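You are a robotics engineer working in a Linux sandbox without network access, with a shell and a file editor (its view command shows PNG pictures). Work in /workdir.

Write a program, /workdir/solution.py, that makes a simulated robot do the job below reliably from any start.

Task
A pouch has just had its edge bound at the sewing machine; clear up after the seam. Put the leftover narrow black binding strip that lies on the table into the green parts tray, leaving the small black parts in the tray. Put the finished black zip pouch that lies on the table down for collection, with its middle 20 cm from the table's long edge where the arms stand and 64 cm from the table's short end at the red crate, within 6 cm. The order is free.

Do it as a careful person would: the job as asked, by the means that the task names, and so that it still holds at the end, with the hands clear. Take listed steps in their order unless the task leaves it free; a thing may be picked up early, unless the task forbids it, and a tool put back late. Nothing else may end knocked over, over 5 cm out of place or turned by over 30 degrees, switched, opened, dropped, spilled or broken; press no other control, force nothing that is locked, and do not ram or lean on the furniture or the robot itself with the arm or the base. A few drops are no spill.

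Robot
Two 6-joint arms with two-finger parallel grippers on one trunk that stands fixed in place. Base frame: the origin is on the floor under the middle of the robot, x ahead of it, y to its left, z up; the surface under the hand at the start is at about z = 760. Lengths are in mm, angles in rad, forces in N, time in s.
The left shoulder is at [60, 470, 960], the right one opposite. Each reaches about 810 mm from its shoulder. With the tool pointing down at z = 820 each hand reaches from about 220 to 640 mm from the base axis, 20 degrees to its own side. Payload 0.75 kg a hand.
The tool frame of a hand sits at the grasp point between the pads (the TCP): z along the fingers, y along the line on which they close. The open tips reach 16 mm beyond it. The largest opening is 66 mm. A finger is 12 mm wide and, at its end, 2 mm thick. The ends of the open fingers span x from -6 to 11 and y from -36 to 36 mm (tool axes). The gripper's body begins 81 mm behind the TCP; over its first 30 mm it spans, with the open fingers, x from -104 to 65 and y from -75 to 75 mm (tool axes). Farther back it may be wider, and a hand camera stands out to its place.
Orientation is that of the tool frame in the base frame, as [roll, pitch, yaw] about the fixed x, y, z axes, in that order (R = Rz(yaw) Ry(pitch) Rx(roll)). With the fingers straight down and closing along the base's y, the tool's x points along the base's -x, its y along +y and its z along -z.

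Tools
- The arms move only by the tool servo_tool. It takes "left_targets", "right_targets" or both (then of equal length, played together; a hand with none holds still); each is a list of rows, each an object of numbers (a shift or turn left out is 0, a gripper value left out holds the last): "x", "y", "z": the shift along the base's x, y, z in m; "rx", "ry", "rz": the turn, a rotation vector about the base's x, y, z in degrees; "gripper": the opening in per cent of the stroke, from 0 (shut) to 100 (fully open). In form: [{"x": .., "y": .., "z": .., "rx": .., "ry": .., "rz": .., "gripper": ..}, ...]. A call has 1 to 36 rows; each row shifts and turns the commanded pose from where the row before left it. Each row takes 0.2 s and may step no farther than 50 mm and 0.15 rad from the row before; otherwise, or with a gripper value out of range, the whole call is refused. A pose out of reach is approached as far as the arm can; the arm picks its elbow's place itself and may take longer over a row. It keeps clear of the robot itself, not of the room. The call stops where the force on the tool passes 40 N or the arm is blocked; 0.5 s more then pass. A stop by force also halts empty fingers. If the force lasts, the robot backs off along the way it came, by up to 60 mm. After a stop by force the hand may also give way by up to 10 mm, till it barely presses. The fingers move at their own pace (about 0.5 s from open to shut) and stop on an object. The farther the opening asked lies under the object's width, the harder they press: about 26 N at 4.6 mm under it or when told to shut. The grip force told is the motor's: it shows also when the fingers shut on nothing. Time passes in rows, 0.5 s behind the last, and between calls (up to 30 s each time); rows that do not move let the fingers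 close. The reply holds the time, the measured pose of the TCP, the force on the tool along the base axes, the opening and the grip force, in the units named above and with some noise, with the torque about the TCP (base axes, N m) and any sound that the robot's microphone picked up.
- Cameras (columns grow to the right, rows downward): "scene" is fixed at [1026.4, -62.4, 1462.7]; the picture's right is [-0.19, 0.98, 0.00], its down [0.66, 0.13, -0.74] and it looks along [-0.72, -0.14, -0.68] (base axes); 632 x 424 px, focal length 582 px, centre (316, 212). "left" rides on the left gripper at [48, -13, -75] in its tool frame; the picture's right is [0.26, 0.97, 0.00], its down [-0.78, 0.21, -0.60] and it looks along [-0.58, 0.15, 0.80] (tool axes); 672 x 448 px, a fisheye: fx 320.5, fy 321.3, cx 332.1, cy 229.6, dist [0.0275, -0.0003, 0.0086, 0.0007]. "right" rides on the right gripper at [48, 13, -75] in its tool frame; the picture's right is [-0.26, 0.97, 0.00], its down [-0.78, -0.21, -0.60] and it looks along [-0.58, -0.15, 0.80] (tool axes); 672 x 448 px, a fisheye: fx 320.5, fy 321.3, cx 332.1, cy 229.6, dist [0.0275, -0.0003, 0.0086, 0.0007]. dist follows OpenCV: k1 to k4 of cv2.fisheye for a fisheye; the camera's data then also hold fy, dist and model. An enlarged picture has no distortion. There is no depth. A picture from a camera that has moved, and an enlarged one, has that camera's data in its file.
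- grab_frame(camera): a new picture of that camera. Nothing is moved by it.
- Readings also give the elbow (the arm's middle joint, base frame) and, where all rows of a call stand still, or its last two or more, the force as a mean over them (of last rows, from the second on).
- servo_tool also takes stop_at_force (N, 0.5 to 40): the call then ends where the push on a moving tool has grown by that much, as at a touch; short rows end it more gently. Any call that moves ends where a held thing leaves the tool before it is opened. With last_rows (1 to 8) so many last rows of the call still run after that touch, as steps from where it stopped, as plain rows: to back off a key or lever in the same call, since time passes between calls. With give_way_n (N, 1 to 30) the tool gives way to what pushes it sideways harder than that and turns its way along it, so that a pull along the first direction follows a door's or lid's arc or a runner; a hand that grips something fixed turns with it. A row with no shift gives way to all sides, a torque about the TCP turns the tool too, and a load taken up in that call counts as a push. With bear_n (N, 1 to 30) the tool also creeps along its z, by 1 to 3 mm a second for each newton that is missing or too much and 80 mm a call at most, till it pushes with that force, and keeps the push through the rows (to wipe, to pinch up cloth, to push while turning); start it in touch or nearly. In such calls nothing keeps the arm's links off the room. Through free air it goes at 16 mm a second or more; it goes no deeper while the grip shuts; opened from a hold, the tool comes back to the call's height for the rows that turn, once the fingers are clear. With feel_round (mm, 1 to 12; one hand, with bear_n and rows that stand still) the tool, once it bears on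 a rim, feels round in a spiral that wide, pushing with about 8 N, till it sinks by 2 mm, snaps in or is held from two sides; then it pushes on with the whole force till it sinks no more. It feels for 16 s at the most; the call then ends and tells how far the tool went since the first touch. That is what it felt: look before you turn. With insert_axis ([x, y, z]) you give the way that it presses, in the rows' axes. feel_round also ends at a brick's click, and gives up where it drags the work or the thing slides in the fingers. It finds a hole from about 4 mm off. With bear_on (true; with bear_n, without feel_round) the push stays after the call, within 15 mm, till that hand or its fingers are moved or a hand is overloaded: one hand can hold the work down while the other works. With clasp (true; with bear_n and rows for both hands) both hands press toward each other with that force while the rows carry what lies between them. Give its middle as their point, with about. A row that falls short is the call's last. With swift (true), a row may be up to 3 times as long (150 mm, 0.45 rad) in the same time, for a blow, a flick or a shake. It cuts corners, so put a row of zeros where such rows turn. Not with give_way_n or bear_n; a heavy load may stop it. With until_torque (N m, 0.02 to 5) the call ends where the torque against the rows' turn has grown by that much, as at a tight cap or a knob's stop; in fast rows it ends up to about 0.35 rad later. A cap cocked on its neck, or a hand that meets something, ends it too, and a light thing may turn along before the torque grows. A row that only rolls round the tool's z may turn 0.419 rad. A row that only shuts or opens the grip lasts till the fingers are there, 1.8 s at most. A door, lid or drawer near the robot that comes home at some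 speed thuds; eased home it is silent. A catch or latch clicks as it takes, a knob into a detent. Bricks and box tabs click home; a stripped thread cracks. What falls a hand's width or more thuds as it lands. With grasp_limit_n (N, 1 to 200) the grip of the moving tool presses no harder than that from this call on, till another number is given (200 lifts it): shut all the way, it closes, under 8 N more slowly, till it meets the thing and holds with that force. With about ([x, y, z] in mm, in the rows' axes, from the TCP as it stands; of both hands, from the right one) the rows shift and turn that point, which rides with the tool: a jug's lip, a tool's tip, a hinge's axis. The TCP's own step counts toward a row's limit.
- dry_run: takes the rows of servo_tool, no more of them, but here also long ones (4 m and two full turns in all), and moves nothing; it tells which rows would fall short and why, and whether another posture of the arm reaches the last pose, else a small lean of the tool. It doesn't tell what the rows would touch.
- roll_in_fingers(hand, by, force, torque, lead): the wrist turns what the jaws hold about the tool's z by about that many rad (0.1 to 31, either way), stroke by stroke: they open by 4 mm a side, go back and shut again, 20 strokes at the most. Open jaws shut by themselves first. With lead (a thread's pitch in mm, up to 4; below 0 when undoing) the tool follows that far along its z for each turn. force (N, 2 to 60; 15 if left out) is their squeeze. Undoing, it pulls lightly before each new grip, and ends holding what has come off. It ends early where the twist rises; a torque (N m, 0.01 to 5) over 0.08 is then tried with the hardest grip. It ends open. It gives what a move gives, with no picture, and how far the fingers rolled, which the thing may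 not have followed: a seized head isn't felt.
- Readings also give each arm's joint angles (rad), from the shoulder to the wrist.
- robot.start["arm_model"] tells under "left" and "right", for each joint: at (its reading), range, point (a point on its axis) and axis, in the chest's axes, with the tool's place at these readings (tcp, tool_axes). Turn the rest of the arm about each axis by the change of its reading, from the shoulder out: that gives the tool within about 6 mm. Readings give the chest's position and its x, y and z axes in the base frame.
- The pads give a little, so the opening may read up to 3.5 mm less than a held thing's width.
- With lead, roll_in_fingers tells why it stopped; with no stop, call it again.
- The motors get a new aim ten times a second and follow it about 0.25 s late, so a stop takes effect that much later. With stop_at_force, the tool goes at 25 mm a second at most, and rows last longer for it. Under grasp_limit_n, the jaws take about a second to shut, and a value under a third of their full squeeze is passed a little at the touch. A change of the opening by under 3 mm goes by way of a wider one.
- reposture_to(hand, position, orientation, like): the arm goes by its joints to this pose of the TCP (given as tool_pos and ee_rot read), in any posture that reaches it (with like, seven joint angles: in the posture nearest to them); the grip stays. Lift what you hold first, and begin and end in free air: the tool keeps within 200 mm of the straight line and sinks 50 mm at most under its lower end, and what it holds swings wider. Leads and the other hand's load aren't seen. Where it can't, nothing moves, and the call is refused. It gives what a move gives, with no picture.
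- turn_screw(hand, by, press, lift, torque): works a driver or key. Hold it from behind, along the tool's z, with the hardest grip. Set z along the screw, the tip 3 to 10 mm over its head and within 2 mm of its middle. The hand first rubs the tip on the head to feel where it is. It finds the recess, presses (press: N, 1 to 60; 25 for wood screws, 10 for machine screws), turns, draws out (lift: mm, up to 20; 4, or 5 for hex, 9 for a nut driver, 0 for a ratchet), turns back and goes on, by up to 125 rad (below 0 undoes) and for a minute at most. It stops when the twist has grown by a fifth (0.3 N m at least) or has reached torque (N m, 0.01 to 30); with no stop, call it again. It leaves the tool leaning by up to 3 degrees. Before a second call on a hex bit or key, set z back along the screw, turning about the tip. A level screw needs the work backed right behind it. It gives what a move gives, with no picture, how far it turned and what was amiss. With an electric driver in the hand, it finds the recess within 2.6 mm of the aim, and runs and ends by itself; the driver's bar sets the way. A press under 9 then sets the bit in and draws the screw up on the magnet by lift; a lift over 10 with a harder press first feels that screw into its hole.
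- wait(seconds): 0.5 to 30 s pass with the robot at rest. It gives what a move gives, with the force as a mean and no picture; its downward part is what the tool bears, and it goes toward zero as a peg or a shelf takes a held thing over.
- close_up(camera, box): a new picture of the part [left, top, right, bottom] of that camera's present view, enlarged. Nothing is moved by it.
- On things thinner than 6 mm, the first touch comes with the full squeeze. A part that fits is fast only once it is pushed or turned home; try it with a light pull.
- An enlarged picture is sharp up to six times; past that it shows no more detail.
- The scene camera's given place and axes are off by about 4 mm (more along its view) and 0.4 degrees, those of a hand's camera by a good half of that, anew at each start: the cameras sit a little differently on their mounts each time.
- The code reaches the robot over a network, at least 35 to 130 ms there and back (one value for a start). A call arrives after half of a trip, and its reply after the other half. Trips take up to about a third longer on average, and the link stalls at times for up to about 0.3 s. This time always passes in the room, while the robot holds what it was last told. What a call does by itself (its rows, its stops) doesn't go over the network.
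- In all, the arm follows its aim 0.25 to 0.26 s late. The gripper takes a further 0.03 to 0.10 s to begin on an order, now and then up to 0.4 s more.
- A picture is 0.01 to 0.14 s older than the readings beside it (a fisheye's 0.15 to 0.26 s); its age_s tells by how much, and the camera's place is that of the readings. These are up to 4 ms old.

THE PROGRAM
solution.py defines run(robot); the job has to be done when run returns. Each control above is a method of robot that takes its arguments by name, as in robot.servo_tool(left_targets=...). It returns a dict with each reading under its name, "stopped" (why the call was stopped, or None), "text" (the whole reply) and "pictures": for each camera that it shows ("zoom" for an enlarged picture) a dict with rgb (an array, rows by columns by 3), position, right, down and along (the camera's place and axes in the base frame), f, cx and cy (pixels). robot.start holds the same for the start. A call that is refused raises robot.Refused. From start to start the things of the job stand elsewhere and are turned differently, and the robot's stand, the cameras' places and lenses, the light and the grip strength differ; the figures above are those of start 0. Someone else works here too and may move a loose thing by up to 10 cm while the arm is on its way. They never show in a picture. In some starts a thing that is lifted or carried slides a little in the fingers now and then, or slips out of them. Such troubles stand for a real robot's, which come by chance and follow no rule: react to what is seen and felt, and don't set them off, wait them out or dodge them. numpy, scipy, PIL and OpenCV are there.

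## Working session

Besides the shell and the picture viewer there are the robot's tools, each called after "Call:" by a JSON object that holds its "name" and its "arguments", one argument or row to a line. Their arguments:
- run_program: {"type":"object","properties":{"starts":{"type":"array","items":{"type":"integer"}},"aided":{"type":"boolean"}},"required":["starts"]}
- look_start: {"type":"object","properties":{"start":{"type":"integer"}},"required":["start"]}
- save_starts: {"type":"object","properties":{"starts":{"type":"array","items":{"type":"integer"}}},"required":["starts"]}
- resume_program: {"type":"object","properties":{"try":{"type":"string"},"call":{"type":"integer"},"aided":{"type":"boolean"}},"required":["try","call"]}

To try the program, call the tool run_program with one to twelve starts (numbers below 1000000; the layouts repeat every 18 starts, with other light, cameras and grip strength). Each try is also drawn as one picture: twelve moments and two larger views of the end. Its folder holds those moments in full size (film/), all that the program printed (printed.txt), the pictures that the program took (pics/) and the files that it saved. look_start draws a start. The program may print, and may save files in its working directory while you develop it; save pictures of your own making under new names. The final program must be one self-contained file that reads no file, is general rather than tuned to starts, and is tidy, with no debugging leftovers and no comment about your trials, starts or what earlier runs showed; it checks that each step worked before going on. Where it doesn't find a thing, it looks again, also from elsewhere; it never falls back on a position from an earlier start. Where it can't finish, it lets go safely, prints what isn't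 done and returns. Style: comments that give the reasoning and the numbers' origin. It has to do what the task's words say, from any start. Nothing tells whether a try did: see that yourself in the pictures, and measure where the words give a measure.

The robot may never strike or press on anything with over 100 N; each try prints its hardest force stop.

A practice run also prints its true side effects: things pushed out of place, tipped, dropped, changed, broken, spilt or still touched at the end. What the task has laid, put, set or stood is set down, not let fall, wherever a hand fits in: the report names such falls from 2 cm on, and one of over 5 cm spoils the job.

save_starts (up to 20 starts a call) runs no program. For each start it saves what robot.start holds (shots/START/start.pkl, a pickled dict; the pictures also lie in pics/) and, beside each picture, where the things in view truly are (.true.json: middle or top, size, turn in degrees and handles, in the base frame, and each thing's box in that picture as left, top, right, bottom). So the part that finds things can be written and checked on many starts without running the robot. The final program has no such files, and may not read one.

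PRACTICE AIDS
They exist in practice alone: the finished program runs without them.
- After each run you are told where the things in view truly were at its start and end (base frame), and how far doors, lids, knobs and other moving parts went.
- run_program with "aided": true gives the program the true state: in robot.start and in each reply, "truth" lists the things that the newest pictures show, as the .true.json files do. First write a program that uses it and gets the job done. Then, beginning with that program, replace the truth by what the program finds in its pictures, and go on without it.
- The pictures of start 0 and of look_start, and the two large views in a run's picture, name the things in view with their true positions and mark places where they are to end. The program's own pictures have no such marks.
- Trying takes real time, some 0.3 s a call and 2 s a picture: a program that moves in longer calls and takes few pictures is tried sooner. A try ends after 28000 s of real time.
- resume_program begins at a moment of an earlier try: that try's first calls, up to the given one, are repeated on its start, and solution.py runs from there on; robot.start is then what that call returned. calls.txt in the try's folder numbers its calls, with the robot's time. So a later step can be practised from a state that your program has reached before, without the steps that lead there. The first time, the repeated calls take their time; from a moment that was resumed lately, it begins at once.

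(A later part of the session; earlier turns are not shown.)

View /workdir/v/fin_trays.png

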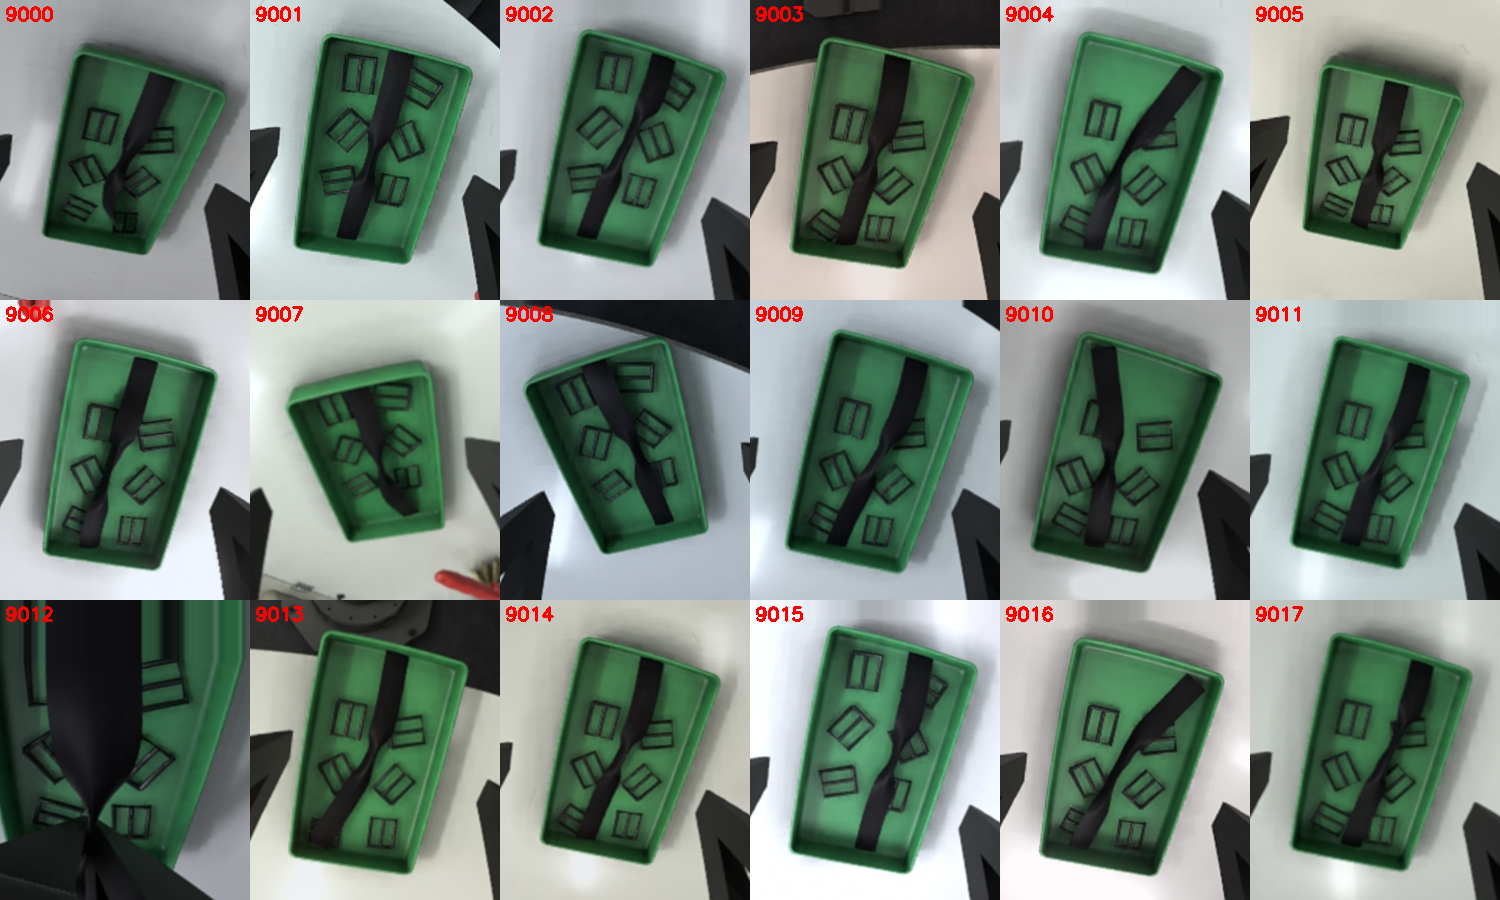

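View /workdir/v/fin_ends.png

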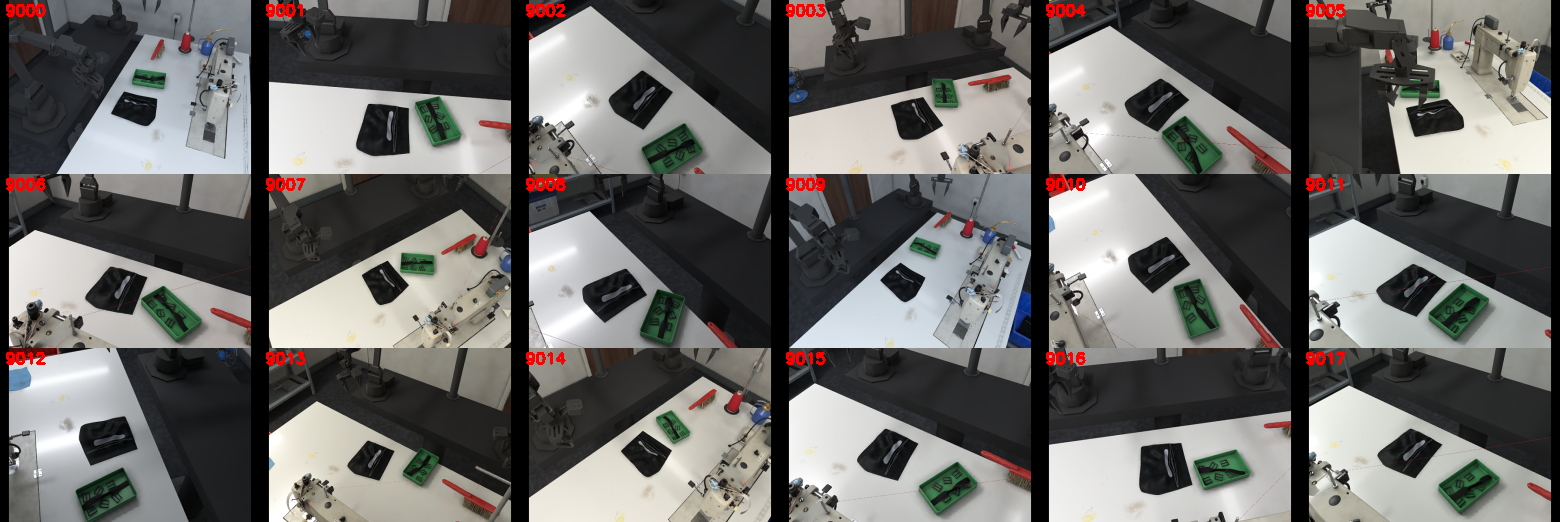

